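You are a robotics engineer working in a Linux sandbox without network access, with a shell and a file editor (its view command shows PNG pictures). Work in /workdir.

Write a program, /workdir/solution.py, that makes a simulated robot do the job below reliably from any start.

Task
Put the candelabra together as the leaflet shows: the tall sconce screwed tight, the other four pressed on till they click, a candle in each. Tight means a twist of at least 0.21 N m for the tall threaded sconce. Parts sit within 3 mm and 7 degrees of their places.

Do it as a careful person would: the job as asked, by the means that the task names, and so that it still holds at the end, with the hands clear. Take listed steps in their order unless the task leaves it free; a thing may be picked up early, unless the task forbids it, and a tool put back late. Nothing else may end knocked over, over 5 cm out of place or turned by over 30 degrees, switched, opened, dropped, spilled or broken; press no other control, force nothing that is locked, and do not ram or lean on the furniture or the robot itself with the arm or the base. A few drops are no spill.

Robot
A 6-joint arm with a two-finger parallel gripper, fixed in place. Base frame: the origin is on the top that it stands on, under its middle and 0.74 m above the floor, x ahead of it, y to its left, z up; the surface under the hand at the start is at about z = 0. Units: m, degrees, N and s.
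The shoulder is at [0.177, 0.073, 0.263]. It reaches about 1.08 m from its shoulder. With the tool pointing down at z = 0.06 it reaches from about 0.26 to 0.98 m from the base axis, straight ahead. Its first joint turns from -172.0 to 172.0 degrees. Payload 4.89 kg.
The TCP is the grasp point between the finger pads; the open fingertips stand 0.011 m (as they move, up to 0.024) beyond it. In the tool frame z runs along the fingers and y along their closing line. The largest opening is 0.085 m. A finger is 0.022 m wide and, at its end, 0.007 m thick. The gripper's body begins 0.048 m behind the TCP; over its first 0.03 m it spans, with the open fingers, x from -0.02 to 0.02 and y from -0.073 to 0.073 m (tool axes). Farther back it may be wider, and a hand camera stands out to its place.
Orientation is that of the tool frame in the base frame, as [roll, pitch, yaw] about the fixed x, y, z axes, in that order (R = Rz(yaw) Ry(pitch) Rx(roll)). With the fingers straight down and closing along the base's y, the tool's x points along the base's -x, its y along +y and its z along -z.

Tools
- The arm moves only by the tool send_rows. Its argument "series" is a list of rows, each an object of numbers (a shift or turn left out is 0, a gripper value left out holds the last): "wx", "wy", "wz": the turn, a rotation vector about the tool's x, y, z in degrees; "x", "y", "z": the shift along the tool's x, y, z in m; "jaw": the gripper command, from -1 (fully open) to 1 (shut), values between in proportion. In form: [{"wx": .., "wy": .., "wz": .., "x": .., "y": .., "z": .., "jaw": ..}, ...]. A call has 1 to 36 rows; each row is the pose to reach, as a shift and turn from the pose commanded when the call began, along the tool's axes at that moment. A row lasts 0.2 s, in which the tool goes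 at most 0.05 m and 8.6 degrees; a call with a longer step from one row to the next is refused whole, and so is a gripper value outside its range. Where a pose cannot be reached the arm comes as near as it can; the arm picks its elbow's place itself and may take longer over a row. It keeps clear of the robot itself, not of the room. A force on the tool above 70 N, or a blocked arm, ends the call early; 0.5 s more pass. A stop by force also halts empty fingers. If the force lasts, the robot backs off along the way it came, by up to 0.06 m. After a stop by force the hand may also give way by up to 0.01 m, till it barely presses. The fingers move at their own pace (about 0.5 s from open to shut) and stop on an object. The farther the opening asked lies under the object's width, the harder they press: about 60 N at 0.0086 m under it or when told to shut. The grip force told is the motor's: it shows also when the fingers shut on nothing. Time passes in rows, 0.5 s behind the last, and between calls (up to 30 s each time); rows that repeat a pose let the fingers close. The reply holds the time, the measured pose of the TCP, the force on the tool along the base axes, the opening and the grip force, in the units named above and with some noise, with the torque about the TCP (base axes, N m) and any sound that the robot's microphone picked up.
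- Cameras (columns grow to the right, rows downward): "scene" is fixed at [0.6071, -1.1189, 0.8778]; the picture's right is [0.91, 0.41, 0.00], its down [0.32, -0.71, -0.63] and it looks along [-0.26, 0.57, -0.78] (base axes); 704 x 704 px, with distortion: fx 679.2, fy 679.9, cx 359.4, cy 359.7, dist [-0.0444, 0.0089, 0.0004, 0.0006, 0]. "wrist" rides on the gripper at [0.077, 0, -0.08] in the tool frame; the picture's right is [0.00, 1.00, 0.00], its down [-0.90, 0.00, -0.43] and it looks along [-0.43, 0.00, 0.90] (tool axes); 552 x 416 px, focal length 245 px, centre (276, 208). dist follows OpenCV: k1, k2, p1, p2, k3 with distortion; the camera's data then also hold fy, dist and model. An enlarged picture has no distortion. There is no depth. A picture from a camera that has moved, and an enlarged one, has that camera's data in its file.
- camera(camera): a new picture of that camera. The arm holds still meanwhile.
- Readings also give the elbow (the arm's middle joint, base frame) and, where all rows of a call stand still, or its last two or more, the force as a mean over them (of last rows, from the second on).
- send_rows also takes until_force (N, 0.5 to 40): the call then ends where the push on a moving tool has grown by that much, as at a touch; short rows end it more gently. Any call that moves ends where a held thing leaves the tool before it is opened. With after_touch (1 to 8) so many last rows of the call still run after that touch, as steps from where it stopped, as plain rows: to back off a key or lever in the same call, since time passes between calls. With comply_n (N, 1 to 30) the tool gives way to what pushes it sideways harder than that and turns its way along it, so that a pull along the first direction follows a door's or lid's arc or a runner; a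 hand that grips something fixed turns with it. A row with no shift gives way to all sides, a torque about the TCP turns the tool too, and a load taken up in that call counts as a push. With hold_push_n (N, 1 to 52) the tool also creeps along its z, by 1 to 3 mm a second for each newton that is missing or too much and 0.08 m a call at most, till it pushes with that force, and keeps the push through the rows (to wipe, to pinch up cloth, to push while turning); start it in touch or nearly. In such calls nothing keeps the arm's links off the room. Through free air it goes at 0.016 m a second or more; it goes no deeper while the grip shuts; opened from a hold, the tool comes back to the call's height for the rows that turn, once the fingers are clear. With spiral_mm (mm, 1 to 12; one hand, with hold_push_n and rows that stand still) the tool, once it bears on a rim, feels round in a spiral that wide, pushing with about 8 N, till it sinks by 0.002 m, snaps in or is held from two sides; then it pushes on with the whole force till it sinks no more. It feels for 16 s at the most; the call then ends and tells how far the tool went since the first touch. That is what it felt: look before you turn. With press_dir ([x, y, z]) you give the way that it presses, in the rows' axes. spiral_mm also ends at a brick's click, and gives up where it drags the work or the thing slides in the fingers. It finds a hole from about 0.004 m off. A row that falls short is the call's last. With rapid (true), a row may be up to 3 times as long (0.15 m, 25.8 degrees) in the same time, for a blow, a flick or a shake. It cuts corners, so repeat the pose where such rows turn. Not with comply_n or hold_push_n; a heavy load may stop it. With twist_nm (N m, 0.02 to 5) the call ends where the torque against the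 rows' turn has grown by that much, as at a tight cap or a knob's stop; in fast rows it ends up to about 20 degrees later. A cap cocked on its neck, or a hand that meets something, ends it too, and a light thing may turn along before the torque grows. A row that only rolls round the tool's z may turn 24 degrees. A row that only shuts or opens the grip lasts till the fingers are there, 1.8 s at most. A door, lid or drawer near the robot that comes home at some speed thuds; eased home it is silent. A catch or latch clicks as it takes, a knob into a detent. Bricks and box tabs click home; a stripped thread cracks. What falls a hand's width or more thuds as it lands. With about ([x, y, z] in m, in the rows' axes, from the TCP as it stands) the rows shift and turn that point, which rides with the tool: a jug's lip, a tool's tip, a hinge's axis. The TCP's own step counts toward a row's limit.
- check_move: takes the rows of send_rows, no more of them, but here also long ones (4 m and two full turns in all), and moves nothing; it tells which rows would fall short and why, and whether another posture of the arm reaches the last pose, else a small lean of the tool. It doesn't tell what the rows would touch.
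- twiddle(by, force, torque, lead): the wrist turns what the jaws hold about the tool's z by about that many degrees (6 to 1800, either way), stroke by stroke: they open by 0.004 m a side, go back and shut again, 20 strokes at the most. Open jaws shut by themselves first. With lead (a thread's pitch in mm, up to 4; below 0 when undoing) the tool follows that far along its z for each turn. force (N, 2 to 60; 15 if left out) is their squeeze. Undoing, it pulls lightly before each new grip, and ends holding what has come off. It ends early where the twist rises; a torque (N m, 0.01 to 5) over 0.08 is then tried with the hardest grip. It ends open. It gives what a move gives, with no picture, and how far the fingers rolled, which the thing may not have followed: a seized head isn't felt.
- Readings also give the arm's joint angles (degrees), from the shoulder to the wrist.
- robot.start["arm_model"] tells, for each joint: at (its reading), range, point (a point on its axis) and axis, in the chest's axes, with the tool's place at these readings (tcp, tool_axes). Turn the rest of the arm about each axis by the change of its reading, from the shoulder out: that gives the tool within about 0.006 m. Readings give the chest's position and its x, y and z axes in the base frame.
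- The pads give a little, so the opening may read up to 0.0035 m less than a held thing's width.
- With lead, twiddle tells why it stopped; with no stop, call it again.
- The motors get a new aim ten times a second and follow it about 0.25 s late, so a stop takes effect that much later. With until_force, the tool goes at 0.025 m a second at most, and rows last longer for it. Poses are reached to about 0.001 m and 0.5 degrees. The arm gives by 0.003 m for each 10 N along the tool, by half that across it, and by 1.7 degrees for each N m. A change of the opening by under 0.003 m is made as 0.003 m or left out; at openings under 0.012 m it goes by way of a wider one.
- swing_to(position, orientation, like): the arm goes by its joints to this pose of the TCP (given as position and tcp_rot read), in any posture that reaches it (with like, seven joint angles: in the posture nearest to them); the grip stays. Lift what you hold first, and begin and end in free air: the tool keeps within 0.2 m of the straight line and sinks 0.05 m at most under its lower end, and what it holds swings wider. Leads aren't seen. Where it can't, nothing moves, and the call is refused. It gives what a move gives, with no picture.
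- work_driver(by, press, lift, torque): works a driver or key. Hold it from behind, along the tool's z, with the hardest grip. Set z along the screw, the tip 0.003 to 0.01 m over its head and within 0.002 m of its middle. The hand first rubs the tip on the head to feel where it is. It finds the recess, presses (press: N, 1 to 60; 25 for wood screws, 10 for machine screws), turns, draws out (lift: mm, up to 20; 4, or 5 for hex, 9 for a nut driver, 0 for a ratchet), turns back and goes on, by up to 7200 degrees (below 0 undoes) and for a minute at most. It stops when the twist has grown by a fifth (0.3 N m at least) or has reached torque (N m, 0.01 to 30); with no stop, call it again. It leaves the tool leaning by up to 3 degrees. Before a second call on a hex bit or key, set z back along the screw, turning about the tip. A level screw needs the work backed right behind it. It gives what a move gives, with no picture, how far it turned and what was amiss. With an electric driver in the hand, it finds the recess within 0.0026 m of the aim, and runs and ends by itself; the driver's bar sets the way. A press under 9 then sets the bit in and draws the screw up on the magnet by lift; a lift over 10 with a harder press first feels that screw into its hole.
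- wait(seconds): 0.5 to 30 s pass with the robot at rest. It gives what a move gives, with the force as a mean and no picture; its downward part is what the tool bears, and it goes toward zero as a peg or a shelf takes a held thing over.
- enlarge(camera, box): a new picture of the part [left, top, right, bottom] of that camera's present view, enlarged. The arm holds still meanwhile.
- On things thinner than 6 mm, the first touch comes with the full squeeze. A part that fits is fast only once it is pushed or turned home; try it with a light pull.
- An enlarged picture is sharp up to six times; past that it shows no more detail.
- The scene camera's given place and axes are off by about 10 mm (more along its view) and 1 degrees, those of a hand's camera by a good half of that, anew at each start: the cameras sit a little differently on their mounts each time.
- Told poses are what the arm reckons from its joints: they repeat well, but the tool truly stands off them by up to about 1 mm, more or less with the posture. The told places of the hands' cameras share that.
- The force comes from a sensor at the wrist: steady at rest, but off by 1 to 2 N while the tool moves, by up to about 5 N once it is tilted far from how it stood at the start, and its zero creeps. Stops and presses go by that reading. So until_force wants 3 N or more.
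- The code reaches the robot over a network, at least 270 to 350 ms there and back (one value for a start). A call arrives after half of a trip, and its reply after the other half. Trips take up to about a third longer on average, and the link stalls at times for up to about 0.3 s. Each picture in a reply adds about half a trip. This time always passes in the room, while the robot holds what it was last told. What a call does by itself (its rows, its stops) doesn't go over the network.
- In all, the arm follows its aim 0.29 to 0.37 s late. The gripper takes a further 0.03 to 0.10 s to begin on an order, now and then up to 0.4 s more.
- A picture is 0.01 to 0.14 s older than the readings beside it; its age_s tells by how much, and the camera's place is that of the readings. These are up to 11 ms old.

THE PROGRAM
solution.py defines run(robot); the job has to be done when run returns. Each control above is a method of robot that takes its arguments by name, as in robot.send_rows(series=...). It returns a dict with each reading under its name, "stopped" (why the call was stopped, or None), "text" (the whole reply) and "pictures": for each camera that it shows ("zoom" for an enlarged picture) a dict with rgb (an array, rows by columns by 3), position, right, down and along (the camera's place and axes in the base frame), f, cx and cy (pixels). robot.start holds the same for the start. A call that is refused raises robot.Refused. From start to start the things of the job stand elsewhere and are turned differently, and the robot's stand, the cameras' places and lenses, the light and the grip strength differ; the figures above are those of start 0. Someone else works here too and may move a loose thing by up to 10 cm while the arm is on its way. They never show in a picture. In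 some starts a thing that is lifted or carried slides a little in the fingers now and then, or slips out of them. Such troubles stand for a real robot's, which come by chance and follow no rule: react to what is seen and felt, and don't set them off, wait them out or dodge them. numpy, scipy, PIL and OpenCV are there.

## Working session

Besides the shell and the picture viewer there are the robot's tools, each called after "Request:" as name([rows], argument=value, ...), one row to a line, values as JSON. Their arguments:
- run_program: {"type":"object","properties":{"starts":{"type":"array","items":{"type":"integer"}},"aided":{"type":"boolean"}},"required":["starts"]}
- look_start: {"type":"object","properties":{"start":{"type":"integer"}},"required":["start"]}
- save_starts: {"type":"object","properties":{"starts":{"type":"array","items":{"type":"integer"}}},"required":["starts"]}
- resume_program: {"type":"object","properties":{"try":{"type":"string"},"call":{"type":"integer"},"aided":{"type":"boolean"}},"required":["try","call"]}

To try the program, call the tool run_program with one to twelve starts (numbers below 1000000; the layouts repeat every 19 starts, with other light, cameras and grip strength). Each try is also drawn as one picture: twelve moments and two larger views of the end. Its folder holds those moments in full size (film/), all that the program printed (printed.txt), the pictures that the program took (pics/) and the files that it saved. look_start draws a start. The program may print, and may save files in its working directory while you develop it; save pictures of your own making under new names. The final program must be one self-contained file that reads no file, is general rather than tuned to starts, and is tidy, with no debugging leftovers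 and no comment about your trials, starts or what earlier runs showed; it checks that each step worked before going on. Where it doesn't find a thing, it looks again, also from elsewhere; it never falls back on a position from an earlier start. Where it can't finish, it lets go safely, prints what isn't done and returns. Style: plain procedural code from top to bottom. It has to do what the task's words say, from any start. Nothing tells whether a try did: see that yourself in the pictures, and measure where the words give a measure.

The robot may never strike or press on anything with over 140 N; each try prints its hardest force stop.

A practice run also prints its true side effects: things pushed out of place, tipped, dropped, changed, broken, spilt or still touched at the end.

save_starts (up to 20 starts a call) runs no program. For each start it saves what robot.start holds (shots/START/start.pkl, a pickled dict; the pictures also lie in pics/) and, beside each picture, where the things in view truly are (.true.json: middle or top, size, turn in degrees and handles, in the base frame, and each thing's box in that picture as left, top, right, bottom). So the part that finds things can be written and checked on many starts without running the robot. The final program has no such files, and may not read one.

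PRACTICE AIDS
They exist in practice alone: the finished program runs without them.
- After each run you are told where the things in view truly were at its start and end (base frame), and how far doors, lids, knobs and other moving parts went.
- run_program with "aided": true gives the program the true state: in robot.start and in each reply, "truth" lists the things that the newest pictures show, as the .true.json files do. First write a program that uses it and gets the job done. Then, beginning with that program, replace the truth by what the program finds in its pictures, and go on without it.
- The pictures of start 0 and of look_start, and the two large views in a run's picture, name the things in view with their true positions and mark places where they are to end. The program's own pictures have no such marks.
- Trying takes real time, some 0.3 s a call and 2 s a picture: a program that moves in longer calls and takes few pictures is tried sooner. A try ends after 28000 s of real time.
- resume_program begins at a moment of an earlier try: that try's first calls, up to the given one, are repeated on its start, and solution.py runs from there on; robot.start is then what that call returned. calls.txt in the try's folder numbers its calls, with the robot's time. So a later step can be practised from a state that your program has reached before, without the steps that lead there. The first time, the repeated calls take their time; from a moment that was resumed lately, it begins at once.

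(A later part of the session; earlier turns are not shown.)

```bash
cd /workdir && cat src/f_survey.py src/g_plan.py
```

```text
def refresh(job, view):
    """Bring the model up to date with a view: drop the loose parts that are gone and add the new ones."""
    masks = colour_masks(job, view)
    shapes = {thing: silhouette(job, view, thing) for thing in [view.hand, *job.things] if thing.kind is not BOARD}
    layers = np.sum(list(shapes.values()), 0)
    for part in loose_parts(job):
        shown = (shapes[part] > 0) & (layers == 1)
        in_view = in_picture(view, project(view, view.told @ job.mount, middle_of(part)), 15)[0]
        if in_view and shown.sum() > 0.5 * shapes[part].sum() and (
                masks['bare'][shown].mean() > max(0.5, 2 * masks[part.kind.colour][shown].mean())):
            job.things.remove(part)
    return [glimpse for colour in ('iron', 'wax', 'brass', 'oak')
            for glimpse in discover(job, view, masks, [kind for kind in PARTS if kind.colour == colour])]


def study(job, views):
    """Bring the model up to date with views, and with a further one of each thing that they only glimpse."""
    for glimpse in [glimpse for view in views if view for glimpse in refresh(job, view)]:
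        if all(norm(middle_of(thing) - glimpse) > thing.kind.mesh.radius for thing in job.things if thing.kind in PARTS):
            view = look_at(job, glimpse, 0.2, 0.5)
            if view:
                refresh(job, view)


def look_around(job, aim):
    study(job, [look_at(job, aim, 0.2, 0.5)])


def close_views(job, target, radius, tilt_choices, distance=None):
    views = []
    for tilts in tilt_choices:
        view = look_at(job, target, radius, distance, views, tilts)
        views += [view] if view else []
    return views


def locate(job, part, least_match=0.45):
    """Measure a loose part from close by, and tell whether it is there; it may prove to be of another kind."""
    kind, target = part.kind, middle_of(part)
    views = close_views(job, target, kind.mesh.radius + 0.012, [ANY_TILT] * 2)
    if not views:
        return False
    view, others = views[-1], obstacles(job, part)
    found = identify(job, views, colour_masks(job, view), [other for other in PARTS if other.colour == kind.colour],
                     target, covered(job, view, kind.colour, part), others)
    fits = [fit(job, part, views, (4, 3, 6, 8), (3, 1.5, 0.8, 0.5), others)] + [found] * bool(found)
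    for guess in list(fits) if max(found.match for found in fits) < 0.75 else ():
        middle, level = middle_of(guess), levelled(guess.T)[:3, 1]
        ray = (view.told[:3, 3] - middle) / norm(view.told[:3, 3] - middle)
        for nearer, tipped in zip(*grid([-0.006, 0.004, 0.014], np.radians([-15, 0, 15]))):
            nudged = pose(middle + nearer * ray, tipped * level) @ pose(-middle) @ guess.T
            fits.append(fit(job, Record(kind=guess.kind, T=nudged), views, (6, 6, 10, 10), (3, 1.5, 0.8, 0.5), others))
    best = max(fits, key=lambda found: found.match)
    note(job, 'locate', best, views, len(fits))  # dev
    if best.match < least_match or best.sight < 0.4:
        return False
    part.kind, part.T, part.match = best.kind, best.T, best.match
    level_bar = not part.kind.mesh.round and abs(part.T[2, 0]) < 0.02
    if tilt_of(part.T) < (8 if level_bar else 2.5):
        part.T = squared(part.T @ pose(kind.mesh.middle), pose(), 1) @ pose(-kind.mesh.middle)
    corners = apply(part.T, part.kind.mesh.corners)
    gap = (corners[:, 2] - top_under(job, corners)).min()
    if abs(gap) < 4 * MM:
        part.T = shift(z=-gap) @ part.T
        part.T = fit(job, part, views, (2, 0.01, 0.01, 2), (1.5, 0.8, 0.5), others).T
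    for double in loose_parts(job):
        if double is not part and distance_to([part], middle_of(double)[None])[0] < 1 * MM:
            job.things.remove(double)
    note(job, 'rested', Record(kind=part.kind, T=part.T, match=0, sight=0), views[:1], round(gap / MM, 1))  # dev
    return True


def tile_aims(job, along=(-0.33, 0, 0.33), across=(0.03, -0.24)):
    """Points on and beside the board, row by row, from which all of it is seen."""
    rows = [[(x, y, 0) for x in along[::(-1) ** k]] for k, y in enumerate(across)]
    return list(apply(things_of(job, BOARD)[0].T, np.concatenate(rows)))


def find_part(job, kind):
    """A loose part of this kind, freshly measured; where none is known, look about and then farther out."""
    aims, checked = tile_aims(job) + tile_aims(job, (-0.55, -0.18, 0.18, 0.55), (-0.42, -0.1, 0.2)), []
    for _ in range(40):
        while job.lost_at:
            look_around(job, job.lost_at.pop())
        options = [part for part in loose_parts(job) if part.kind.colour == kind.colour and part not in checked]
        if options:
            tries = {part: sum(norm(middle_of(part) - spot) < 0.03 for spot in job.tried_at) for part in options}
            centre = (job.foot.T if job.foot else tool_pose(job))[:3, 3]
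            part = min(options, key=lambda part: (part.kind is not kind, tries[part], norm(middle_of(part) - centre)))
            checked.append(part)
            job.tried_at.append(middle_of(part))
            if not (measure_foot(job, part) if part.kind is FOOT else locate(job, part, max(0.55 - 0.06 * tries[part], 0.42))):
                forget(job, part)
            elif part.kind is kind:
                return part
        elif aims:
            look_around(job, aims.pop(0))
    raise RuntimeError(f'no {kind.name} was found')


def measure_foot(job, foot):
    """Measure the foot from all round and, while it is bare, with it the way the camera sits on the hand."""
    arms = [thing for thing in job.things if thing.parent is foot and not thing.kind.mesh.round]
    views = close_views(job, apply(foot.T, 0.04 * UP)[0], 0.095, [(0,)] * 4 + [(-25, 25)] * (0 if arms else 4), 0.25)
    for scales in ((5, 3, 2, 1.2, 0.7), (0.7, 0.5, 0.3)):
        found = fit(job, foot, views, (10, 10, 5, 0.01), scales, mount_doubt=1e-9 if arms else 0.005)
        if len(views) < 3 or found.match < 0.4:
            return False
        job.mount, foot.match = found.mount, found.match
        set_pose(job, foot, found.T)
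        square = arms[0] if arms else Record(kind=POST, T=foot.T)
        best = max((fit(job, Record(kind=square.kind, T=square.T @ turn('z', heading)), views, (0.3, 0.3, 0.1, 8),
                        (2, 1, 0.5, 0.3), []) for heading in np.arange(-45, 45, 7.5)), key=lambda seen: seen.match)
        set_pose(job, foot, foot.T @ turn('z', np.degrees(rotvec_of(inverse(square.T) @ best.T)[2])))
    if tilt_of(foot.T) < 1.5:
        set_pose(job, foot, squared(foot.T @ shift(z=0.06), pose(), 1) @ shift(z=-0.06))
    note(job, 'foot', Record(kind=FOOT, T=foot.T, match=found.match, sight=best.match), views, job.mount[:3, 3] / MM)  # dev
    return True


def follow_foot(job):
    """Measure the foot again, after finding it anew if it has been moved."""
    foot = job.foot
    for _ in range(3):
        view = look_at(job, middle_of(foot), 0.2, 0.5)
        found = view and identify(job, [view], colour_masks(job, view), [FOOT], middle_of(foot),
                                  silhouette(job, view, view.hand), [])
        if found:
            set_pose(job, foot, pose(middle_of(found) - middle_of(foot)) @ foot.T)
        if measure_foot(job, foot):
            return
    raise RuntimeError('the foot is not where it was')


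# ---------------------------------------------------------------- the first look round

CELL, CHART_REACH = 0.01, 1.2
CHART = np.dstack([*np.meshgrid(*[np.arange(-CHART_REACH, CHART_REACH, CELL)] * 2), np.zeros((240, 240))])


def board_aims(job):
    """Where to look for the board: where the scene camera shows the most felt, then all round."""
    scene = job.robot.start['pictures']['scene']
    felt = colour_masks(job, Record(smooth=cv2.GaussianBlur(scene['rgb'].astype(np.float32), (0, 0), 2)))['felt']
    count, _, stats, middles = cv2.connectedComponentsWithStats(np.uint8(felt))
    aims = list(apply(turn('z', np.array([0, -50, 50, -100, 100])), np.array([0.55, 0, 0]))[:, 0])
    if count > 1:
        x, y = (middles[1 + stats[1:, cv2.CC_STAT_AREA].argmax()] - [scene['cx'], scene['cy']]) / scene['f']
        ahead = scene['position'] + x * scene['right'] + y * scene['down'] + scene['along']
        aims.insert(0, cast(scene['position'], ahead, 0))
    return aims


def mask_at(job, view, mask, points):
    """A mask's values where the points appear, and whether they are in the picture and clear of the hand."""
    pixels = project(view, view.told @ job.mount, points)
    x, y = np.moveaxis(np.clip(np.rint(pixels), 0, np.array(mask.shape[::-1]) - 1).astype(int), -1, 0)
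    return mask[y, x], in_picture(view, pixels) & (silhouette(job, view, view.hand)[y, x] == 0)


def leaflet_pose(job, board, views):
    """The place behind the board at which the leaflet's panel best covers the paper in the views."""
    x, y, heading = grid(np.arange(-0.25, 0.251, 0.01), np.arange(0.1, 0.301, 0.01), np.arange(-15, 16, 3))
    poses = board.T @ shift(x, y) @ turn('z', heading) @ turn('x', -LEAFLET.lean)
    across, up = grid([-1.05, -0.95, -0.5, 0, 0.5, 0.95, 1.05], [-0.04, 0.04, 0.3, 0.5, 0.7, 0.96, 1.04])
    points = apply(poses, np.c_[across, 0 * up, up] * LEAFLET.mesh.corners.max(0))
    inside, score = (np.abs(across) < 1) & (np.abs(up - 0.5) < 0.5), 0
    for view in views:
        paper = cv2.morphologyEx(np.uint8(colour_masks(job, view)['paper']), cv2.MORPH_CLOSE, np.ones((9, 9)))
        paper, seen = mask_at(job, view, cv2.blur(np.float32(paper), (5, 5)), points)
        score += (seen * (paper - 0.3)) @ np.where(inside, 1, -1)
    return fit(job, Record(kind=LEAFLET, T=poses[score.argmax()]), views, (10, 0.5, 0.2, 2), (8, 4, 2, 1), []).T


def chart_table(job, board, views):
    """For each cell of the chart, how far it is to where the table is not seen to go on."""
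    votes = 0
    for view in views:
        masks = colour_masks(job, view)
        parts = cv2.dilate(np.max([silhouette(job, view, thing) for thing in [board, *loose_parts(job)]], 0), np.ones((7, 7)))
        top, seen = mask_at(job, view, masks['bare'] | masks['oak'] | (parts > 0), CHART)
        votes += seen * np.where(top, 1.0, -0.5)
    table = cv2.morphologyEx(np.uint8(votes > 0), cv2.MORPH_CLOSE, np.ones((5, 5)))
    return CELL * cv2.distanceTransform(table & (beyond_felt(board, CHART) < 0.26), cv2.DIST_L2, 5)


def beyond_felt(board, points):
    """How far points lie outside the felt's outline; negative inside."""
    return (np.abs((points - board.T[:3, 3]) @ board.T[:3, :2]) - BOARD.solids[0][3:5]).max(-1)


def survey(job):
    """Find the board, the leaflet and the parts from above, and chart the table."""
    job.things, start = [Record(kind=STAND, T=pose(), parent=None)], tool_pose(job)
    follow(job, straight_leg(start, drawn_in(shift(z=max(0.42 - start[2, 3], 0)) @ start)))
    for aim in board_aims(job):
        overview = look_at(job, aim, 0.6, 0.75)
        if overview:
            discover(job, overview, colour_masks(job, overview), [BOARD])
        if things_of(job, BOARD):
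            break
    else:
        raise RuntimeError('the felt board was not found')
    board = things_of(job, BOARD)[0]
    felt = colour_masks(job, overview)['felt'] & (silhouette(job, overview, board) > 0)
    job.balance = FELT / np.median(overview.smooth[felt], 0)
    leaflet = add_thing(job, LEAFLET, leaflet_pose(job, board, [overview]))
    tiles = [view for view in (look_at(job, aim, 0.2, 0.5) for aim in tile_aims(job)) if view]
    found = fit(job, board, [overview, *tiles], (30, 0.3, 0.05, 3), (15, 10, 6, 3, 2, 1), mount_doubt=0.008)
    board.T, job.mount = found.T, found.mount
    leaflet.T = leaflet_pose(job, board, [overview, *tiles])
    for hole in BOARD.holes:
        add_thing(job, CANDLE, board.T @ pose(hole))
    study(job, tiles)
    job.table_room = chart_table(job, board, [overview, *tiles])
    note(job, 'survey', found, [overview, *tiles], [(t.kind.name, (middle_of(t) / MM).round().tolist(), round(tilt_of(t.T))) for t in job.things])  # dev


# ---------------------------------------------------------------- choosing grips and places

PLAY = 8 * MM
APPROACH = 0.075
HOVER = 0.06
MOST_TILT = 62


@cache
def grips_for(kind, hold):
    """Tool poses in a part's frame that grip it by this hold, with a cost for each."""
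    width, low, high = MM * np.array(hold[:3])
    offsets = MM * np.array([0, -7, 7, -14, 14] if kind.mesh.round else [0, -25, 25, -50, 50, -75, 75])
    offset, lean, depth = grid(offsets, np.arange(-180, 180, 7.5), (1, 0.6, 0.2))
    aside, along = (offset, 0) if kind.mesh.round else (0, offset)
    pad = turn('y', 180 + lean) @ shift(aside, 0, depth * ((high - low) / 2 - 1.5 * MM))
    T = shift(along, 0, (low + high) / 2) @ turn('x', hold[3]) @ pad @ shift(z=-fingertip(width))
    way_in = shift(z=1) @ T[:, None] @ shift(z=-np.linspace(0, 0.03, 4))
    gap = distance_to([Record(kind=kind, T=shift(z=1))], apply(way_in, hand_points(width + PLAY)[0])).min((1, 2))
    sound = (gap > 0.5 * MM) & (np.abs(aside * np.cos(np.radians(lean))) < 7.5 * MM) & ((np.abs(aside) < 8 * MM) | (hold[3] == 0))
    cost = np.abs(along) / 0.025 + np.abs(aside) / 0.005 + np.abs(lean) / 90 + 1.5 * (1 - depth)
    return Record(T=T[sound], width=width, central=offset[sound] == 0, cost=cost[sound])


def room_for_hand(things, poses, width, rise, margin):
    """Which tool poses leave room for the hand: there, straight above and on the way out along the fingers."""
    good = np.ones(len(poses), bool)
    moves = [(0, 0), *[(0, back) for back in (APPROACH, 0.05, 0.03, 0.012)], *[(up, 0) for up in np.linspace(rise, 0.012, 4)]]
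    for up, back in moves:
        at = shift(z=up) @ poses[good] @ shift(z=-back)
        good[good] = in_reach(joints_for(at)) & (clearance(things, at, width) > (margin if up or back else 0.8 * MM))
    return good


def make_places(poses, cost=0.0, rise=0.03, final=False, onward=None):
    """Poses for a part, with the room it needs above them and the tool poses that must be able to take it on."""
    return Record(poses=poses, cost=cost, rise=rise, final=final, onward=onward)


def best_place(job, part, places, grip, width):
    """The best of the places for a part held by this grip, or None."""
    poses, others = places.poses @ grip, obstacles(job, part)
    q = joints_for(poses)
    cost = places.cost + effort(job, q, 0.2)
    if places.final:
        entry = places.poses[0, :3, 3] + part.kind.depth * MM * UP
        cost += blocked_sight(job, shift(z=places.rise) @ poses, entry, 0.02) + (part.kind is TALL_SCONCE) * q[:, 5]
    usable = np.flatnonzero(in_reach(q) & (tilt_of(poses) > 180 - MOST_TILT))
    order = usable[np.argsort(cost[usable])][:96]
    for margin in (5 * MM, 1 * MM):
        for batch in np.array_split(order, len(order) // 12 + 1):
            for k in batch[room_for_hand(others, poses[batch], width + PLAY, places.rise, margin)]:
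                if places.onward is None or room_for_hand(others, places.onward[k], width + PLAY, 0.03, -0.01).any():
                    return places.poses[k]
    return None


def plan_grip(job, part, places):
    """The best way to take a part so that the hand can also leave it at one of the places, or None."""
    kind, others = part.kind, obstacles(job, part)
    frames = (levelled(part.T) if kind.symmetry < 90 else part.T) @ turn('z', np.arange(0, 360, kind.symmetry))
    if not len(places.poses):
        return None
    for hold in kind.holds[:1] if places.final else kind.holds:
        grips, leads_on = grips_for(kind, hold), {}
        spins, ids = grid(range(len(frames)), range(len(grips.T)))
        poses = frames[spins] @ grips.T[ids]
        q, tilt = joints_for(poses), 180 - tilt_of(poses)
        end_tilt = 180 - tilt_of(places.poses[[0, -1], None] @ grips.T).max(0)[ids]
        cost = grips.cost[ids] + (tilt / 40) ** 2 + (end_tilt / 40) ** 2 + 4 * np.abs(poses[:, 2, 1]) + effort(job, q, 0.2)
        usable = in_reach(q) & (np.maximum(tilt, end_tilt) < MOST_TILT)
        if places.final:
            usable &= grips.central[ids] & (end_tilt < (48 if kind is CANDLE else 5))
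        order = np.flatnonzero(usable)[np.argsort(cost[usable])]
        for play, margin in ((PLAY, 5 * MM), (PLAY, 1 * MM), (PLAY / 2, 1 * MM)):
            for batch in np.array_split(order, len(order) // 24 + 1):
                for k in batch[room_for_hand(others, poses[batch], grips.width + play, 0.03, margin)]:
                    if ids[k] not in leads_on:
                        leads_on[ids[k]] = best_place(job, part, places, grips.T[ids[k]], grips.width) is not None
                    if leads_on[ids[k]]:
                        return Record(frame=frames[spins[k]], grip=grips.T[ids[k]], width=grips.width, play=play,
                                      shallow=hold[3] % 90 != 0)
    return None


def look_up(chart, points):
    cells = np.clip(np.rint((points + CHART_REACH) / CELL).astype(int), 0, len(chart) - 1)
    return chart[cells[..., 1], cells[..., 0]]


def chart_gaps(things):
    """For each cell of the chart, how far it is to the nearest of the things, seen from above."""
    outlines = [(apply(thing.T, solid_points(solid, 0.03))[:, :2] + CHART_REACH) / CELL
                for thing in things for solid in thing.kind.solids[thing.kind is BOARD:]]
    return CELL * cv2.distanceTransform(1 - paint(CHART.shape[:2], outlines), cv2.DIST_L2, 5)


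def table_spots(job, room):
    """Poses spread over the table and the felt, this far from the table's edge at least."""
    spots = CHART[::2, ::2][job.table_room[::2, ::2] > room]
    return pose(spots + top_under(job, spots)[:, None] * UP)


def lies_flat(job, points):
    """Whether sets of points are wholly over the felt or wholly beside it."""
    beyond = beyond_felt(things_of(job, BOARD)[0], points)
    return (beyond.max(-1) < -3 * MM) | (beyond.min(-1) > 4 * MM)


def awkwardness(points):
    """A cost for points too near to the arm or too far from it for easy work."""
    return 10 * np.maximum(np.abs(norm((points - SHOULDER)[..., :2]) - 0.6) - 0.12, 0)


def rest_places(job, part, tilt):
    """Free flat places where a part can be set down at this tilt, clear of where the candelabra will be."""
    kind = part.kind
    poses = (table_spots(job, 0.1)[::2, None] @ rest_poses(kind, tilt, np.arange(0, 360, 15))).reshape(-1, 4, 4)
    corners = kind.mesh.corners
    points = apply(poses, corners[::len(corners) // 16 | 1] if kind.mesh.round else load_points(kind)[::7])
    gap = look_up(chart_gaps(obstacles(job, part)), points).min(1)
    if job.foot:
        gap = np.minimum(gap, norm((points - job.foot.T[:3, 3])[..., :2]).min(1) - 0.135)
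    spot = poses[:, :3, 3]
    cost = 50 * np.maximum(0.1 - gap, 0) + awkwardness(spot) + norm(spot - middle_of(part)) + 0.2 * (top_under(job, spot) == 0)
    usable = lies_flat(job, points) & (gap > 0.03) & (look_up(job.table_room, points).min(1) > 0.05)
    if not tilt:
        return make_places(poses[usable], cost[usable])
    onward = poses[:, None] @ pose(kind.mesh.middle) @ turn('y', 225 - tilt) @ shift(z=-0.02) @ turn('z', np.array([0, 180]))
    usable = np.tile(np.flatnonzero(usable & in_reach(joints_for(onward), 3).any(1)), 2)
    either_way = turn('z', np.repeat([0, 180], len(usable) // 2))
    return make_places(poses[usable] @ either_way, cost[usable], onward=onward[usable])


def seat_pose(seat):
    return seat.on.part.T @ seat.offset


def seat_places(seat):
    poses = seat_pose(seat) @ turn('z', np.arange(0, 360, seat.kind.symmetry))
    return make_places(poses, rise=seat.kind.depth * MM + HOVER, final=True)


def foot_place(job):
    """Where the foot should stand, its x along the long arm, and whether that is where it stands now.

    It has to stand flat to take the pressing, with every sconce in reach and the other things clear of
    the arms.
    """
    foot, gaps = job.foot, chart_gaps(obstacles(job, job.foot))
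    poses = np.concatenate([foot.T @ turn('z', np.array([0, 90])),
                            (table_spots(job, 0.16)[:, None] @ turn('z', np.arange(0, 180, 15))).reshape(-1, 4, 4)])
    stays, spot = np.arange(len(poses)) < 2, poses[:, :3, 3]
    sconces = apply(poses, MM * np.array([(0, 0, 0), (LONG_ARM.pin, 0, 0), (-LONG_ARM.pin, 0, 0),
                                          (0, SHORT_ARM.pin, 0), (0, -SHORT_ARM.pin, 0)]))
    gap = (look_up(gaps, sconces) - [0.075, 0.023, 0.023, 0.023, 0.023]).min(1)
    way = look_up(gaps, np.linspace(foot.T[:3, 3], spot, 12)).min(0)
    cost = (60 * np.maximum(0.09 - gap, 0) + awkwardness(sconces).max(1) + 4 * norm(spot - foot.T[:3, 3])
            + 4 * (way < min(0.085, look_up(gaps, foot.T[:3, 3]) - 0.005)) + (spot[:, 2] > foot.T[2, 3] + 6 * MM) - 3 * stays)
    rim = spot[:, None] + apply(turn('z', np.arange(0, 360, 15)), np.array([0.075, 0, 0]))[:, 0]
    usable = np.flatnonzero(lies_flat(job, rim) & (tilt_of(poses) < 1.5) & (gap > 0.025))
    upright = turn('z', np.arange(0, 360, 60)) @ turn('y', 180)
    for k in usable[np.argsort(cost[usable])][:200]:
        if all(room_for_hand(obstacles(job, foot), pose(sconce + 0.11 * UP) @ upright, 0.04, 0.2, 0.01).any()
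               for sconce in sconces[k]):
            return poses[k], stays[k]
    raise RuntimeError('there is no room for the candelabra')
```

```bash
cd /workdir && cat src/h_steps.py src/z_dev.py
```

```text
# ---------------------------------------------------------------- handling parts

def second_look(job, thing, doubt, scales=(1.5, 0.8, 0.5, 0.3), target=None, radius=None):
    """Fit a thing to a new picture taken from where the hand is."""
    view = photograph(job, middle_of(thing) if target is None else target, radius or thing.kind.mesh.radius + 0.012)
    seen = fit(job, thing, [view], doubt, scales)
    note(job, 'second', seen, [view], ((middle_of(seen) - middle_of(thing)) / MM).round(1))  # dev
    return seen


def grip_part(job, part, plan):
    """Close the fingers on a part, after a last look to see that it is still there.

    A rolled grip on a flat part is shallow on one side, so there the fingers go down until they touch.
    """
    name, part.T = part.kind.name, plan.frame
    set_fingers(job, plan.width + plan.play)
    go_to(job, part.T @ plan.grip @ shift(z=-APPROACH))
    seen = second_look(job, part, (1, 0.1, 0.3, 0.5))
    if seen.match < 0.65 * part.match or norm(middle_of(seen) - middle_of(part)) > 4 * MM:
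        raise RuntimeError(f'the {name} is not where it was')
    goal = seen.T @ plan.grip
    settle_at(job, goal @ shift(z=-APPROACH))
    if feel_to(job, goal, 6) and norm((tool_pose(job) - goal)[:3, 3]) > 2 * MM:
        raise RuntimeError(f'the fingers met something on the way to the {name}')
    settle_at(job, goal)
    if plan.shallow:
        feel_to(job, shift(z=-4 * MM) @ goal, 3)
    set_fingers(job, 0)
    if not -3.5 * MM < job.reading['width'] - plan.width < 2 * MM:
        raise RuntimeError(f'the fingers did not close on the {name} as they should')
    job.held, job.held_width = part, plan.width
    job.grasp = pose((inverse(tool_pose(job)) @ goal)[:3, 3] * [1, 0, 1]) @ inverse(plan.grip)


def lift(job):
    """Raise the held part by feel, as far as there is room."""
    start = tool_pose(job)
    goals = shift(z=np.array([0.075, 0.05, 0.03])) @ start
    clear = clearance(obstacles(job), goals, job.held_width, held_points(job)) > 2 * MM
    if feel_to(job, goals[np.argmax(clear) if clear.any() else -1], 9):
        raise RuntimeError(f'the {job.held.kind.name} does not come free')


def let_go(job):
    """Open the fingers a little and draw them back."""
    width = job.held_width if job.held else job.reading['width']
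    job.held = None
    set_fingers(job, width + PLAY)
    feel_to(job, drawn_in(tool_pose(job) @ shift(z=-APPROACH)), 10)


def measure_grasp(job):
    """See how the held part sits in the fingers, in which it may have slid."""
    part = job.held
    view = photograph(job, middle_of(part), part.kind.mesh.radius + 0.015)
    held = fit(job, part, [view], (0.4, 1.5, 0.4, 0.4), (1, 0.5, 0.3))
    slid = fit(job, part, [view], (4, 6, 8, 2), (5, 3, 1.5, 0.8, 0.5, 0.3))
    seen = slid if slid.match > held.match + 0.15 else held
    note(job, 'grasp', seen, [view], '%.2f %.2f %s' % (held.match, slid.match, (middle_of(seen) - middle_of(part)) / MM))  # dev
    part.T, job.grasp = seen.T, inverse(tool_pose(job)) @ seen.T


def set_down(job):
    """Stand the held part on a free flat spot, as nearly upright as the hand can; the fingers may touch first."""
    part, grip = job.held, inverse(job.grasp)
    for above, tilt in zip(*grid((0.003, 0.015), part.kind.rests)):
        places = rest_places(job, part, tilt)
        places.poses = shift(z=above) @ places.poses
        place = best_place(job, part, places, grip, job.held_width)
        if place is not None:
            goal = shift(z=-above) @ place @ grip
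            go_to(job, shift(z=above + 0.03) @ goal)
            if not feel_to(job, shift(z=-0.012) @ goal, 4):
                raise RuntimeError(f'there is nothing under the {part.kind.name}')
            if (tool_pose(job) - goal)[2, 3] > 0.02:
                raise RuntimeError(f'something is in the way of the {part.kind.name}')
            part.T = pose((tool_pose(job) - goal)[:3, 3] * [1, 1, 0]) @ goal @ job.grasp
            return let_go(job)
    raise RuntimeError(f'there is no place to put the {part.kind.name} down')


def move_to_better_rest(job, part):
    """Move a part that cannot be gripped for fitting to a free spot, turning it towards upright.

    Where it cannot be gripped at all, the nearest of the parts that hem it in is moved instead.
    """
    away = {other: norm((middle_of(other) - middle_of(part))[:2]) for other in loose_parts(job)}
    for other in sorted(away, key=away.get):
        if other is part or away[other] < 0.15 and locate(job, other):
            for tilt in other.kind.rests:
                plan = plan_grip(job, other, rest_places(job, other, tilt))
                if plan:
                    grip_part(job, other, plan)
                    lift(job)
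                    return set_down(job)
    raise RuntimeError(f'the {part.kind.name} cannot be gripped where it lies')


def move_foot(job, place):
    """Carry the foot just clear of the table, so that it only slides if the grip is too weak for it."""
    foot = job.foot
    places = make_places(place @ turn('z', np.arange(0, 360, 90)))
    plan = plan_grip(job, foot, places)
    if not plan:
        raise RuntimeError('the foot cannot be gripped where it stands')
    grip_part(job, foot, plan)
    start, goal = tool_pose(job), best_place(job, foot, places, plan.grip, plan.width) @ plan.grip
    height = max(start[2, 3], goal[2, 3]) + 0.022
    first, last = (shift(z=height - T[2, 3]) @ T for T in (start, goal))
    feel_to(job, first, 40)
    if leg_is_clear(obstacles(job), straight_leg(first, last), plan.width, held_points(job), True):
        feel_to(job, last, 30)
    else:
        travel(job, last)
    feel_to(job, shift(z=goal[2, 3] - 0.012 - tool_pose(job)[2, 3]) @ tool_pose(job), 12)
    let_go(job)


# ---------------------------------------------------------------- the steps of the leaflet

SIDESTEPS = [(1, 1), (-1, -1), (1, -1), (-1, 1), (2, 0), (-2, 0), (0, 2), (0, -2), (0, 0)]


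def stand_foot(job):
    """See to it that the foot stands flat with room round it."""
    job.foot = job.foot or find_part(job, FOOT)
    for _ in range(4):
        place, stays = foot_place(job)
        note(job, 'place', Record(kind=FOOT, T=place, match=0, sight=0), [], stays)  # dev
        if stays:
            job.foot.T = place
            return job.foot
        move_foot(job, place)
        if not measure_foot(job, job.foot):
            follow_foot(job)
    raise RuntimeError('the foot does not stand well')


def misfit(seat, part):
    """How far a part is from its seat: sideways, in height and in angle."""
    offset = inverse(seat_pose(seat)) @ part.T
    heading = 0 if part.kind.mesh.round else np.degrees(np.arcsin(min(abs(offset[1, 0]), 1)))
    return norm(offset[:2, 3]), offset[2, 3], max(tilt_of(offset), heading)


def bring_over(job, seat):
    """Carry the held part to just above its seat, and line it up there by sight."""
    part, parent, depth = job.held, seat.on.part, seat.kind.depth * MM
    place = best_place(job, part, seat_places(seat), inverse(job.grasp), job.held_width)
    if place is None:
        raise RuntimeError(f'the seat of the {part.kind.name} is out of reach')
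    offset = inverse(parent.T) @ place
    go_to(job, shift(z=depth + HOVER) @ place @ inverse(job.grasp))
    target, radius = (None, None) if parent.kind.mesh.round else (place[:3, 3], 0.045)
    seen = second_look(job, parent, (1.2, 0.3, 0.2, 0.5 if parent.kind.mesh.round else 2), (2.5, 1.5, 0.8, 0.5, 0.3), target, radius)
    if seen.match < 0.4:
        raise RuntimeError(f'the {parent.kind.name} is not where it was')
    set_pose(job, parent, seen.T)
    measure_grasp(job)
    home = parent.T @ offset @ inverse(job.grasp)
    settle_at(job, shift(z=depth + HOVER) @ home)
    if not feel_to(job, shift(z=depth + 8 * MM) @ home, 4):
        settle_at(job, shift(z=depth + 8 * MM) @ home)


def sinks_in(job, seat):
    """Lower the held part, giving way sideways, for as long as it goes; tell whether it came down to its seat."""
    part = job.held
    for _ in range(5):
        if not feel_to(job, shift(z=-misfit(seat, part)[1] - 6 * MM) @ tool_pose(job), 4):
            raise RuntimeError(f'the {part.kind.name} has missed its seat')
        touched = misfit(seat, part)[1]
        bear_down(job, 8, hold_push_n=5, comply_n=2)
        sideways, height, _ = misfit(seat, part)
        note(job, 'lower', Record(kind=part.kind, T=part.T, match=0, sight=0), [], np.array(misfit(seat, part)) / [MM, MM, 1])  # dev
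        if height < part.kind.slack * MM or touched - height < 2 * MM:
            break
    return height < part.kind.slack * MM and sideways < 8 * MM


def lower_onto(job, seat):
    """Put the held part on its seat; where it catches, lift it and try a little to one side."""
    part = job.held
    above = shift(z=(part.kind.depth + 4) * MM - misfit(seat, part)[1]) @ job.aim
    for x, y in SIDESTEPS:
        if sinks_in(job, seat):
            return
        feel_to(job, shift(z=(above - job.aim)[2, 3]) @ job.aim, 12)
        settle_at(job, shift(x * MM, y * MM) @ above)
    raise RuntimeError(f'the {part.kind.name} does not go onto its seat')


def press_on(job):
    """Press the held sconce ever harder until it clicks; if no click is heard, try it with a light pull."""
    for force in (16, 24, 30, 36, 42, 48, 52):
        bear_down(job, 12, hold_push_n=force, comply_n=3)
        if job.clicked:
            break
    bear_down(job, 12, hold_push_n=1, comply_n=2)
    if not job.clicked and not feel_to(job, shift(z=5 * MM) @ job.aim, 3):
        raise RuntimeError('the drip sconce does not click on')


def screw_on(job, seat, grip):
    """Run the sconce down from the start of its thread, turning it from right above, and tighten it."""
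    part, job.held = job.held, None
    set_fingers(job, job.held_width + PLAY)
    settle_at(job, squared(part.T, seat_pose(seat), UP) @ grip)
    for _ in range(9):
        if take_reading(job, job.robot.twiddle(by=360, force=30, torque=0.42, lead=1.25))['stopped']:
            break
    set_fingers(job, 0)
    part.T = tool_pose(job) @ inverse(grip)
    if not any(send(job, job.aim @ turn('z', np.arange(0.5, 15, 0.5)), twist_nm=0.4)['stopped'] for _ in range(2)):
        raise RuntimeError('the tall sconce does not come tight')


def sits_in(seat, part):
    sideways, height, angle = misfit(seat, part)
    return part.kind is seat.kind and sideways < 3.5 * MM and abs(height) < 3 * MM and angle < 6


def is_seated(job, seat, part):
    """Whether a look from the hand's place, or failing that a closer one, shows the part in its seat."""
    seen = second_look(job, part, (1.2, 1.5, 1.5, 2))
    note(job, 'seated', Record(kind=part.kind, T=seen.T, match=0, sight=0), [], np.array(misfit(seat, seen)) / [MM, MM, 1])  # dev
    if seen.match > 0.5 and sits_in(seat, seen):
        part.T = seen.T
        return True
    return locate(job, part) and sits_in(seat, part)


def fit_part(job, seat):
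    """Fetch a part for this seat, put it there and make it fast."""
    for _ in range(10):
        part = find_part(job, seat.kind)
        plan = plan_grip(job, part, seat_places(seat))
        if plan:
            break
        move_to_better_rest(job, part)
    else:
        raise RuntimeError(f'the {seat.kind.name} cannot be gripped for fitting')
    sideways, height, angle = misfit(seat, part)
    grip_part(job, part, plan)
    job.clicked = False
    if sideways > 3 * MM or height > seat.kind.slack * MM or angle > 6:
        lift(job)
        bring_over(job, seat)
    lower_onto(job, seat)
    if part.kind is DRIP_SCONCE:
        press_on(job)
    if part.kind is TALL_SCONCE:
        screw_on(job, seat, plan.grip)
    let_go(job)
    part.T = squared(part.T, seat_pose(seat), [1, 1, 0])
    if not is_seated(job, seat, part):
        raise RuntimeError(f'the {seat.kind.name} does not sit right')
    part.T, part.parent = squared(part.T, seat_pose(seat), [1, 1, 0]), seat.on.part
    if part.kind is TALL_SCONCE:
        measure_foot(job, job.foot)
    return part


def put_down_safely(job):
    """Get the hand empty and clear."""
    if job.held and job.held is not job.foot:
        if not feel_to(job, drawn_in(shift(z=0.075) @ tool_pose(job)), 9):
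            look_around(job, tool_pose(job)[:3, 3] * [1, 1, 0])
            measure_grasp(job)
            return set_down(job)
    let_go(job)


def persist(job, step, *details):
    """Do a step; after a mishap empty the hand, look things over and try again."""
    job.shunned = []
    for attempt in range(8):
        try:
            if attempt:
                job.shunned.append(job.goal)
                job.lost_at.append(tool_pose(job)[:3, 3] * [1, 1, 0])
                put_down_safely(job)
                if job.foot:
                    follow_foot(job)
                    if not any(thing.parent for thing in job.things):
                        stand_foot(job)
            return step(job, *details)
        except (RuntimeError, job.robot.Refused) as mishap:
            print(f'Trying again: {mishap}.')
    raise RuntimeError('too many mishaps')


def plan_seats():
    """The seats in the leaflet's order: which kind goes where on the part of which other seat."""
    def seat(kind, on, z, x=0, heading=0):
        return Record(kind=kind, on=on, offset=shift(x * MM, 0, z * MM) @ turn('z', heading), part=None)

    foot = seat(FOOT, None, 0)
    long_arm, short_arm = seat(LONG_ARM, foot, 56), seat(SHORT_ARM, foot, 98, heading=90)
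    tall = seat(TALL_SCONCE, foot, 108)
    drips = [seat(DRIP_SCONCE, arm, 10, side * arm.kind.pin) for arm in (short_arm, long_arm) for side in (1, -1)]
    candles = [seat(CANDLE, drip, 12) for drip in drips[::-1]] + [seat(CANDLE, tall, 21)]
    return [foot, long_arm, seat(BEAD, foot, 66), short_arm, tall, *drips, *candles]


def check_candles(job, seats):
    """Look at each candle once more, and mark its seat as empty if it is no longer in it."""
    for seat in seats:
        if seat.kind is CANDLE:
            look_at(job, middle_of(seat.part), 0.08)
            if not is_seated(job, seat, seat.part):
                seat.part.parent, seat.part = None, None


def run(robot):
    job = Record(robot=robot, reading=robot.start, things=[], foot=None, held=None, clicked=False,
                 mount=pose(), balance=1.0, told_gaps=[], lost_at=[], tried_at=[], dice=np.random.default_rng(0))
    job.aim = job.goal = tool_pose(job)
    seats = plan_seats()
    resume(job, seats)  # dev
    try:
        persist(job, survey)
        for _ in range(3):
            for seat in seats:
                if not seat.part:
                    seat.part = persist(job, fit_part, seat) if seat.on else persist(job, stand_foot)
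                    checkpoint(job, seats)  # dev
            persist(job, check_candles, seats)
            if all(seat.part for seat in seats):
                break
    except (RuntimeError, robot.Refused) as mishap:
        print(f'Giving up: {mishap}.')
    try:
        if job.held:
            put_down_safely(job)
        travel(job, drawn_in(shift(z=max(0.4 - tool_pose(job)[2, 3], 0)) @ tool_pose(job)))
    except (RuntimeError, robot.Refused) as mishap:
        print(f'The hand may not be clear: {mishap}.')
    missing = [seat.kind.name for seat in seats if not seat.part]
    print('Not fitted: ' + ', '.join(missing) + '.' if missing else 'The candelabra is put together.')
    finish(job, seats)  # dev


import pickle as _pickle, time as _time
np.set_printoptions(suppress=True, precision=1, linewidth=220)
DEV = Record(calls=0, last='', truth={}, notes=[], log=None, resumed=False, seen=[], drops=[])
_NAMES = {'iron candelabra foot': 'foot', 'long cross arm': 'long arm', 'short cross arm': 'short arm', 'short red candle': 'candle',
          'oak spacer bead': 'bead', 'drip sconce': 'drip sconce', 'tall threaded sconce': 'tall sconce', 'blue felt board': 'board'}
_KINDS = {k.name: k for k in (*PARTS, BOARD, LEAFLET, STAND)}


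def _log(text, show=False):
    if DEV.log is None:
        DEV.log = open('trace.txt', 'w')
    DEV.log.write(text + '\n'); DEV.log.flush()
    if show: print(text)


class _Spy:
    def __init__(self, robot):
        self._r = robot
    def __getattr__(self, name):
        value = getattr(self._r, name)
        if name in ('start', 'Refused'): return value
        def call(**kw):
            DEV.calls += 1
            r = value(**kw)
            t = r.get('truth')
            if t is not None:
                DEV.truth = t['things'] if isinstance(t, dict) else t
                DEV.seen += [u for u in DEV.truth if not any(v['name'] == u['name'] and norm(np.subtract(u['centre'], v['centre'])) < 0.01 for v in DEV.seen)]
            if 'position' in r:
                o = {k: (np.round(v, 2).tolist() if k == 'press_dir' else v) for k, v in kw.items() if k != 'series'}
                rows = kw.get('series') or [{}]
                _log('%4d %6.1f %s n%d %s %s -> p%s r%s f%s t%s w%.1f g%.0f %s %s' % (
                    DEV.calls, r['time_s'], name[:4], len(rows), o or '', ('jaw%.2f' % rows[-1]['jaw']) if 'jaw' in rows[-1] else '', np.array(r['position']) / MM,
                    np.array(r['tcp_rot']), np.array(r.get('mean force', r.get('ft_force'))), r['torque'], r['width'] / MM, r['grasp_force'],
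                    r.get('heard', ''), (r['stopped'] or '')[:70]))
            return r
        return call


def trace(job, *a):
    pass


def note(job, tag, found, views, extra=''):
    c = apply(found.T, found.kind.mesh.middle)[0]
    ts = [t for t in DEV.truth if _NAMES.get(t['name']) == found.kind.name]
    err = ''
    if ts and views:
        t = min(ts, key=lambda t: norm(np.array(t['centre']) - c))
        err = ' err %s ttilt %s tyaw %s' % ((c - t['centre']) / MM, t['tilt'], t['yaw'])
    _log('# %d [%d] %.0fs %s %s at %s tilt %.1f yaw %.1f m%.2f s%.2f %s%s' % (len(DEV.notes), DEV.calls, job.reading['time_s'], tag, found.kind.name, c / MM, tilt_of(found.T),
         np.degrees(np.arctan2(found.T[1, 0], found.T[0, 0])), found.match, found.sight, extra, err))
    DEV.notes.append(dict(tag=tag, kind=found.kind.name, T=found.T, mount=job.mount, balance=job.balance, things=[(t.kind.name, t.T) for t in job.things],
                          held=job.things.index(job.held) if job.held else None, truth=DEV.truth, table=getattr(job, 'table_room', None) if tag == 'survey' else None,
                          views=[dict(png=cv2.imencode('.png', v.rgb)[1], told=v.told, tool=v.hand.T, width=2 * (v.hand.kind.solids[0][1] - 3.7 * MM), f=v.f, centre=v.centre) for v in views]))


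def checkpoint(job, seats):
    n = sum(bool(s.part) for s in seats)
    _log('## checkpoint %d after call %d, %.0f s, cpu %.0f' % (n, DEV.calls, job.reading['time_s'], _time.process_time()))
    ix = lambda t: job.things.index(t) if t in job.things else None
    _pickle.dump(dict(things=[(t.kind.name, t.T, ix(t.parent)) for t in job.things], seats=[ix(s.part) for s in seats], foot=ix(job.foot), calls=DEV.calls,
                      **{k: getattr(job, k) for k in ('mount', 'balance', 'told_gaps', 'lost_at', 'tried_at', 'table_room')}), open('check%d.pkl' % n, 'wb'))


def resume(job, seats):
    job.robot = _Spy(job.robot)
    if RESUME:
        d = _pickle.loads(RESUME)
        job.things = [Record(kind=_KINDS[k], T=np.array(T), parent=None, match=0.6) for k, T, _ in d['things']]
        for t, (_, _, p) in zip(job.things, d['things']): t.parent = None if p is None else job.things[p]
        for s, p in zip(seats, d['seats']): s.part = None if p is None else job.things[p]
        job.foot = job.things[d['foot']]; DEV.calls = d['calls']
        for k in ('mount', 'balance', 'told_gaps', 'lost_at', 'tried_at', 'table_room'): setattr(job, k, d[k])
        globals()['survey'] = lambda job: None


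def finish(job, seats):
    _pickle.dump(DEV.notes, open('notes.pkl', 'wb'))
    print('time %.0f calls %d cpu %.0f' % (job.reading['time_s'], DEV.calls, _time.process_time()))


_run = run
def run(robot):
    try:
        _run(robot)
    except Exception:
        _pickle.dump(DEV.notes, open('notes.pkl', 'wb'))
        raise

RESUME = None

OFFSET = False
_bring_over = bring_over
def bring_over(job, seat):
    _bring_over(job, seat)
    if OFFSET:
        a = job.dice.uniform(0, 2 * np.pi); r = MM * {DRIP_SCONCE: 2, CANDLE: 3}.get(seat.kind, 2.5)
        _log('## offset %.1f %.1f' % (r * np.cos(a) / MM, r * np.sin(a) / MM))
        settle_at(job, shift(r * np.cos(a), r * np.sin(a)) @ job.aim)

SURVEY_ONLY = False
_stand_foot = stand_foot
def stand_foot(job):
    if not SURVEY_ONLY: return _stand_foot(job)
    def compare(tag):
        left, out = loose_parts(job) + ([job.foot] if job.foot else []), []
        for t in DEV.seen:
            k = _NAMES.get(t['name'])
            if k in (None, 'board'): continue
            p = min(left, key=lambda p: norm(middle_of(p) - t['centre']), default=None)
            d = norm(middle_of(p) - t['centre']) if p else 9
            if d > 0.03: out.append('MISSING %s %s' % (k, t['centre'])); continue
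            left.remove(p)
            tt = abs(tilt_of(p.T) - t['tilt']); tt = min(tt, abs(180 - tt)) if k == 'bead' else tt
            if p.kind.name != k or d > (0.012 if tag == 'survey' else 0.0028) or tt > (25 if tag == 'survey' else 3.5): out.append('%s as %s d%.0f tilt %.0f/%d' % (k, p.kind.name, d / MM, tilt_of(p.T), t['tilt']))
        print(tag, out, 'EXTRA' if left else '', [(p.kind.name, (middle_of(p) / MM).round().tolist()) for p in left])
    compare('survey')
    job.foot = find_part(job, FOOT); ok = True; ms = ['foot %.2f %s' % (job.foot.match, ok)]
    todo = [p for p in loose_parts(job) if p.kind is not CANDLE] + things_of(job, CANDLE)[:1]
    for p in todo:
        if p in job.things: ms.append('%s %s' % (p.kind.name[:5], '%.2f' % p.match if locate(job, p) else 'FAIL'))
    print(ms, 'bal', job.balance.round(2).tolist(), 'grip?'); job.things = [t for t in job.things if t.kind is not CANDLE or t in todo]
    DEV.seen = [t for t in DEV.seen if 'candle' not in t['name'] or norm(middle_of(todo[-1]) - t['centre']) < 0.03]
    compare('locate')
    finish(job, [])
    raise SystemExit_()
class SystemExit_(Exception): pass
_run2 = run
def run(robot):
    try: _run2(robot)
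    except SystemExit_: pass

DROPS = []
_travel = travel
def travel(job, goal):
    if job.held and job.held.kind.name in DROPS and job.dice.uniform() < 0.7:
        legs = find_route(job, job.aim, goal, job.reading['width'], held_points(job))
        if legs:
            DROPS.remove(job.held.kind.name)
            k = int(np.argmax([leg_rows(leg, 0.04)[-1] for leg in legs]))
            for leg in legs[:k]: follow(job, leg)
            follow(job, legs[k][:max(2, int(len(legs[k]) * job.dice.uniform(0.1, 1)))])
            lost, job.held = job.held, None
            _log('## DROP %s at %s' % (lost.kind.name, middle_of(lost) / MM))
            set_fingers(job, job.held_width + 0.012); set_fingers(job, 0); job.held = lost
            take_reading(job, job.reading)
    return _travel(job, goal)

STOP_AFTER = 99
_checkpoint = checkpoint
def checkpoint(job, seats):
    _checkpoint(job, seats)
    if sum(bool(s.part) for s in seats) >= STOP_AFTER: raise RuntimeError('stop here')
```

```bash
cd /workdir && ls runs | tail -30; ls runs/038_start22 runs/038_start22/pics; cat tmp/q7.py; grep -l -i "blocked\|leant" runs/*/trace.txt runs/*/printed.txt runs/*/calls.txt 2>/dev/null; cat solution.py
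```

```text
029_start13
029_start7
030_start34
031_start19
031_start20
031_start21
031_start22
031_start23
031_start24
031_start25
031_start27
031_start28
031_start29
031_start30
032_start42
033_start38
033_start43
033_start47
033_start50
035_start18
036_start18
036_start37
036_start50
037_start20
037_start21
037_start22
037_start37
037_start43
037_start50
038_start22
runs/038_start22:
calls.txt
film
film.png
pics
printed.txt
solution.py

runs/038_start22/pics:
176_scene.json
176_scene.png
from nv import *
N=notes('037_start22'); job=njob(N[32])
for p,r in (([425.6,-357,46.5],[-179.1,-37.4,-102.2]),([427.5,-355.3,48.7],[179,37.9,77.6])):
    T=pose(np.array(p)*MM,Rotation.from_euler('xyz',r,degrees=True).as_rotvec()); q=joints_for(T); L=link_points(q)
    print(np.degrees(q)); print((L/MM).round()[[0,5,6,9,12,15,16,21,22,26,30]])
    for t in job.things:
        g=distance_to([t],L,0.2)-LINK_RADII
        if g.min()<0.06: print(t.kind.name,g.argmin(),g.min()/MM,middle_of(t)/MM)
runs/037_start22/trace.txt
runs/038_start22/printed.txt
import cv2, numpy as np
def run(robot):
    print({k:v for k,v in robot.start.items() if k not in ('pictures','arm_model','truth')})
    p=robot.camera(camera='scene')['pictures']['scene']
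    d=np.array([0.3,-0.25,0.16])-p['position']; u=p['cx']+p['f']*d@p['right']/(d@p['along']); v=p['cy']+p['f']*d@p['down']/(d@p['along'])
    robot.enlarge(camera='scene',box=[int(max(u-110,0)),int(max(v-110,0)),int(u+110),int(v+110)])
    robot.camera(camera='wrist')
```

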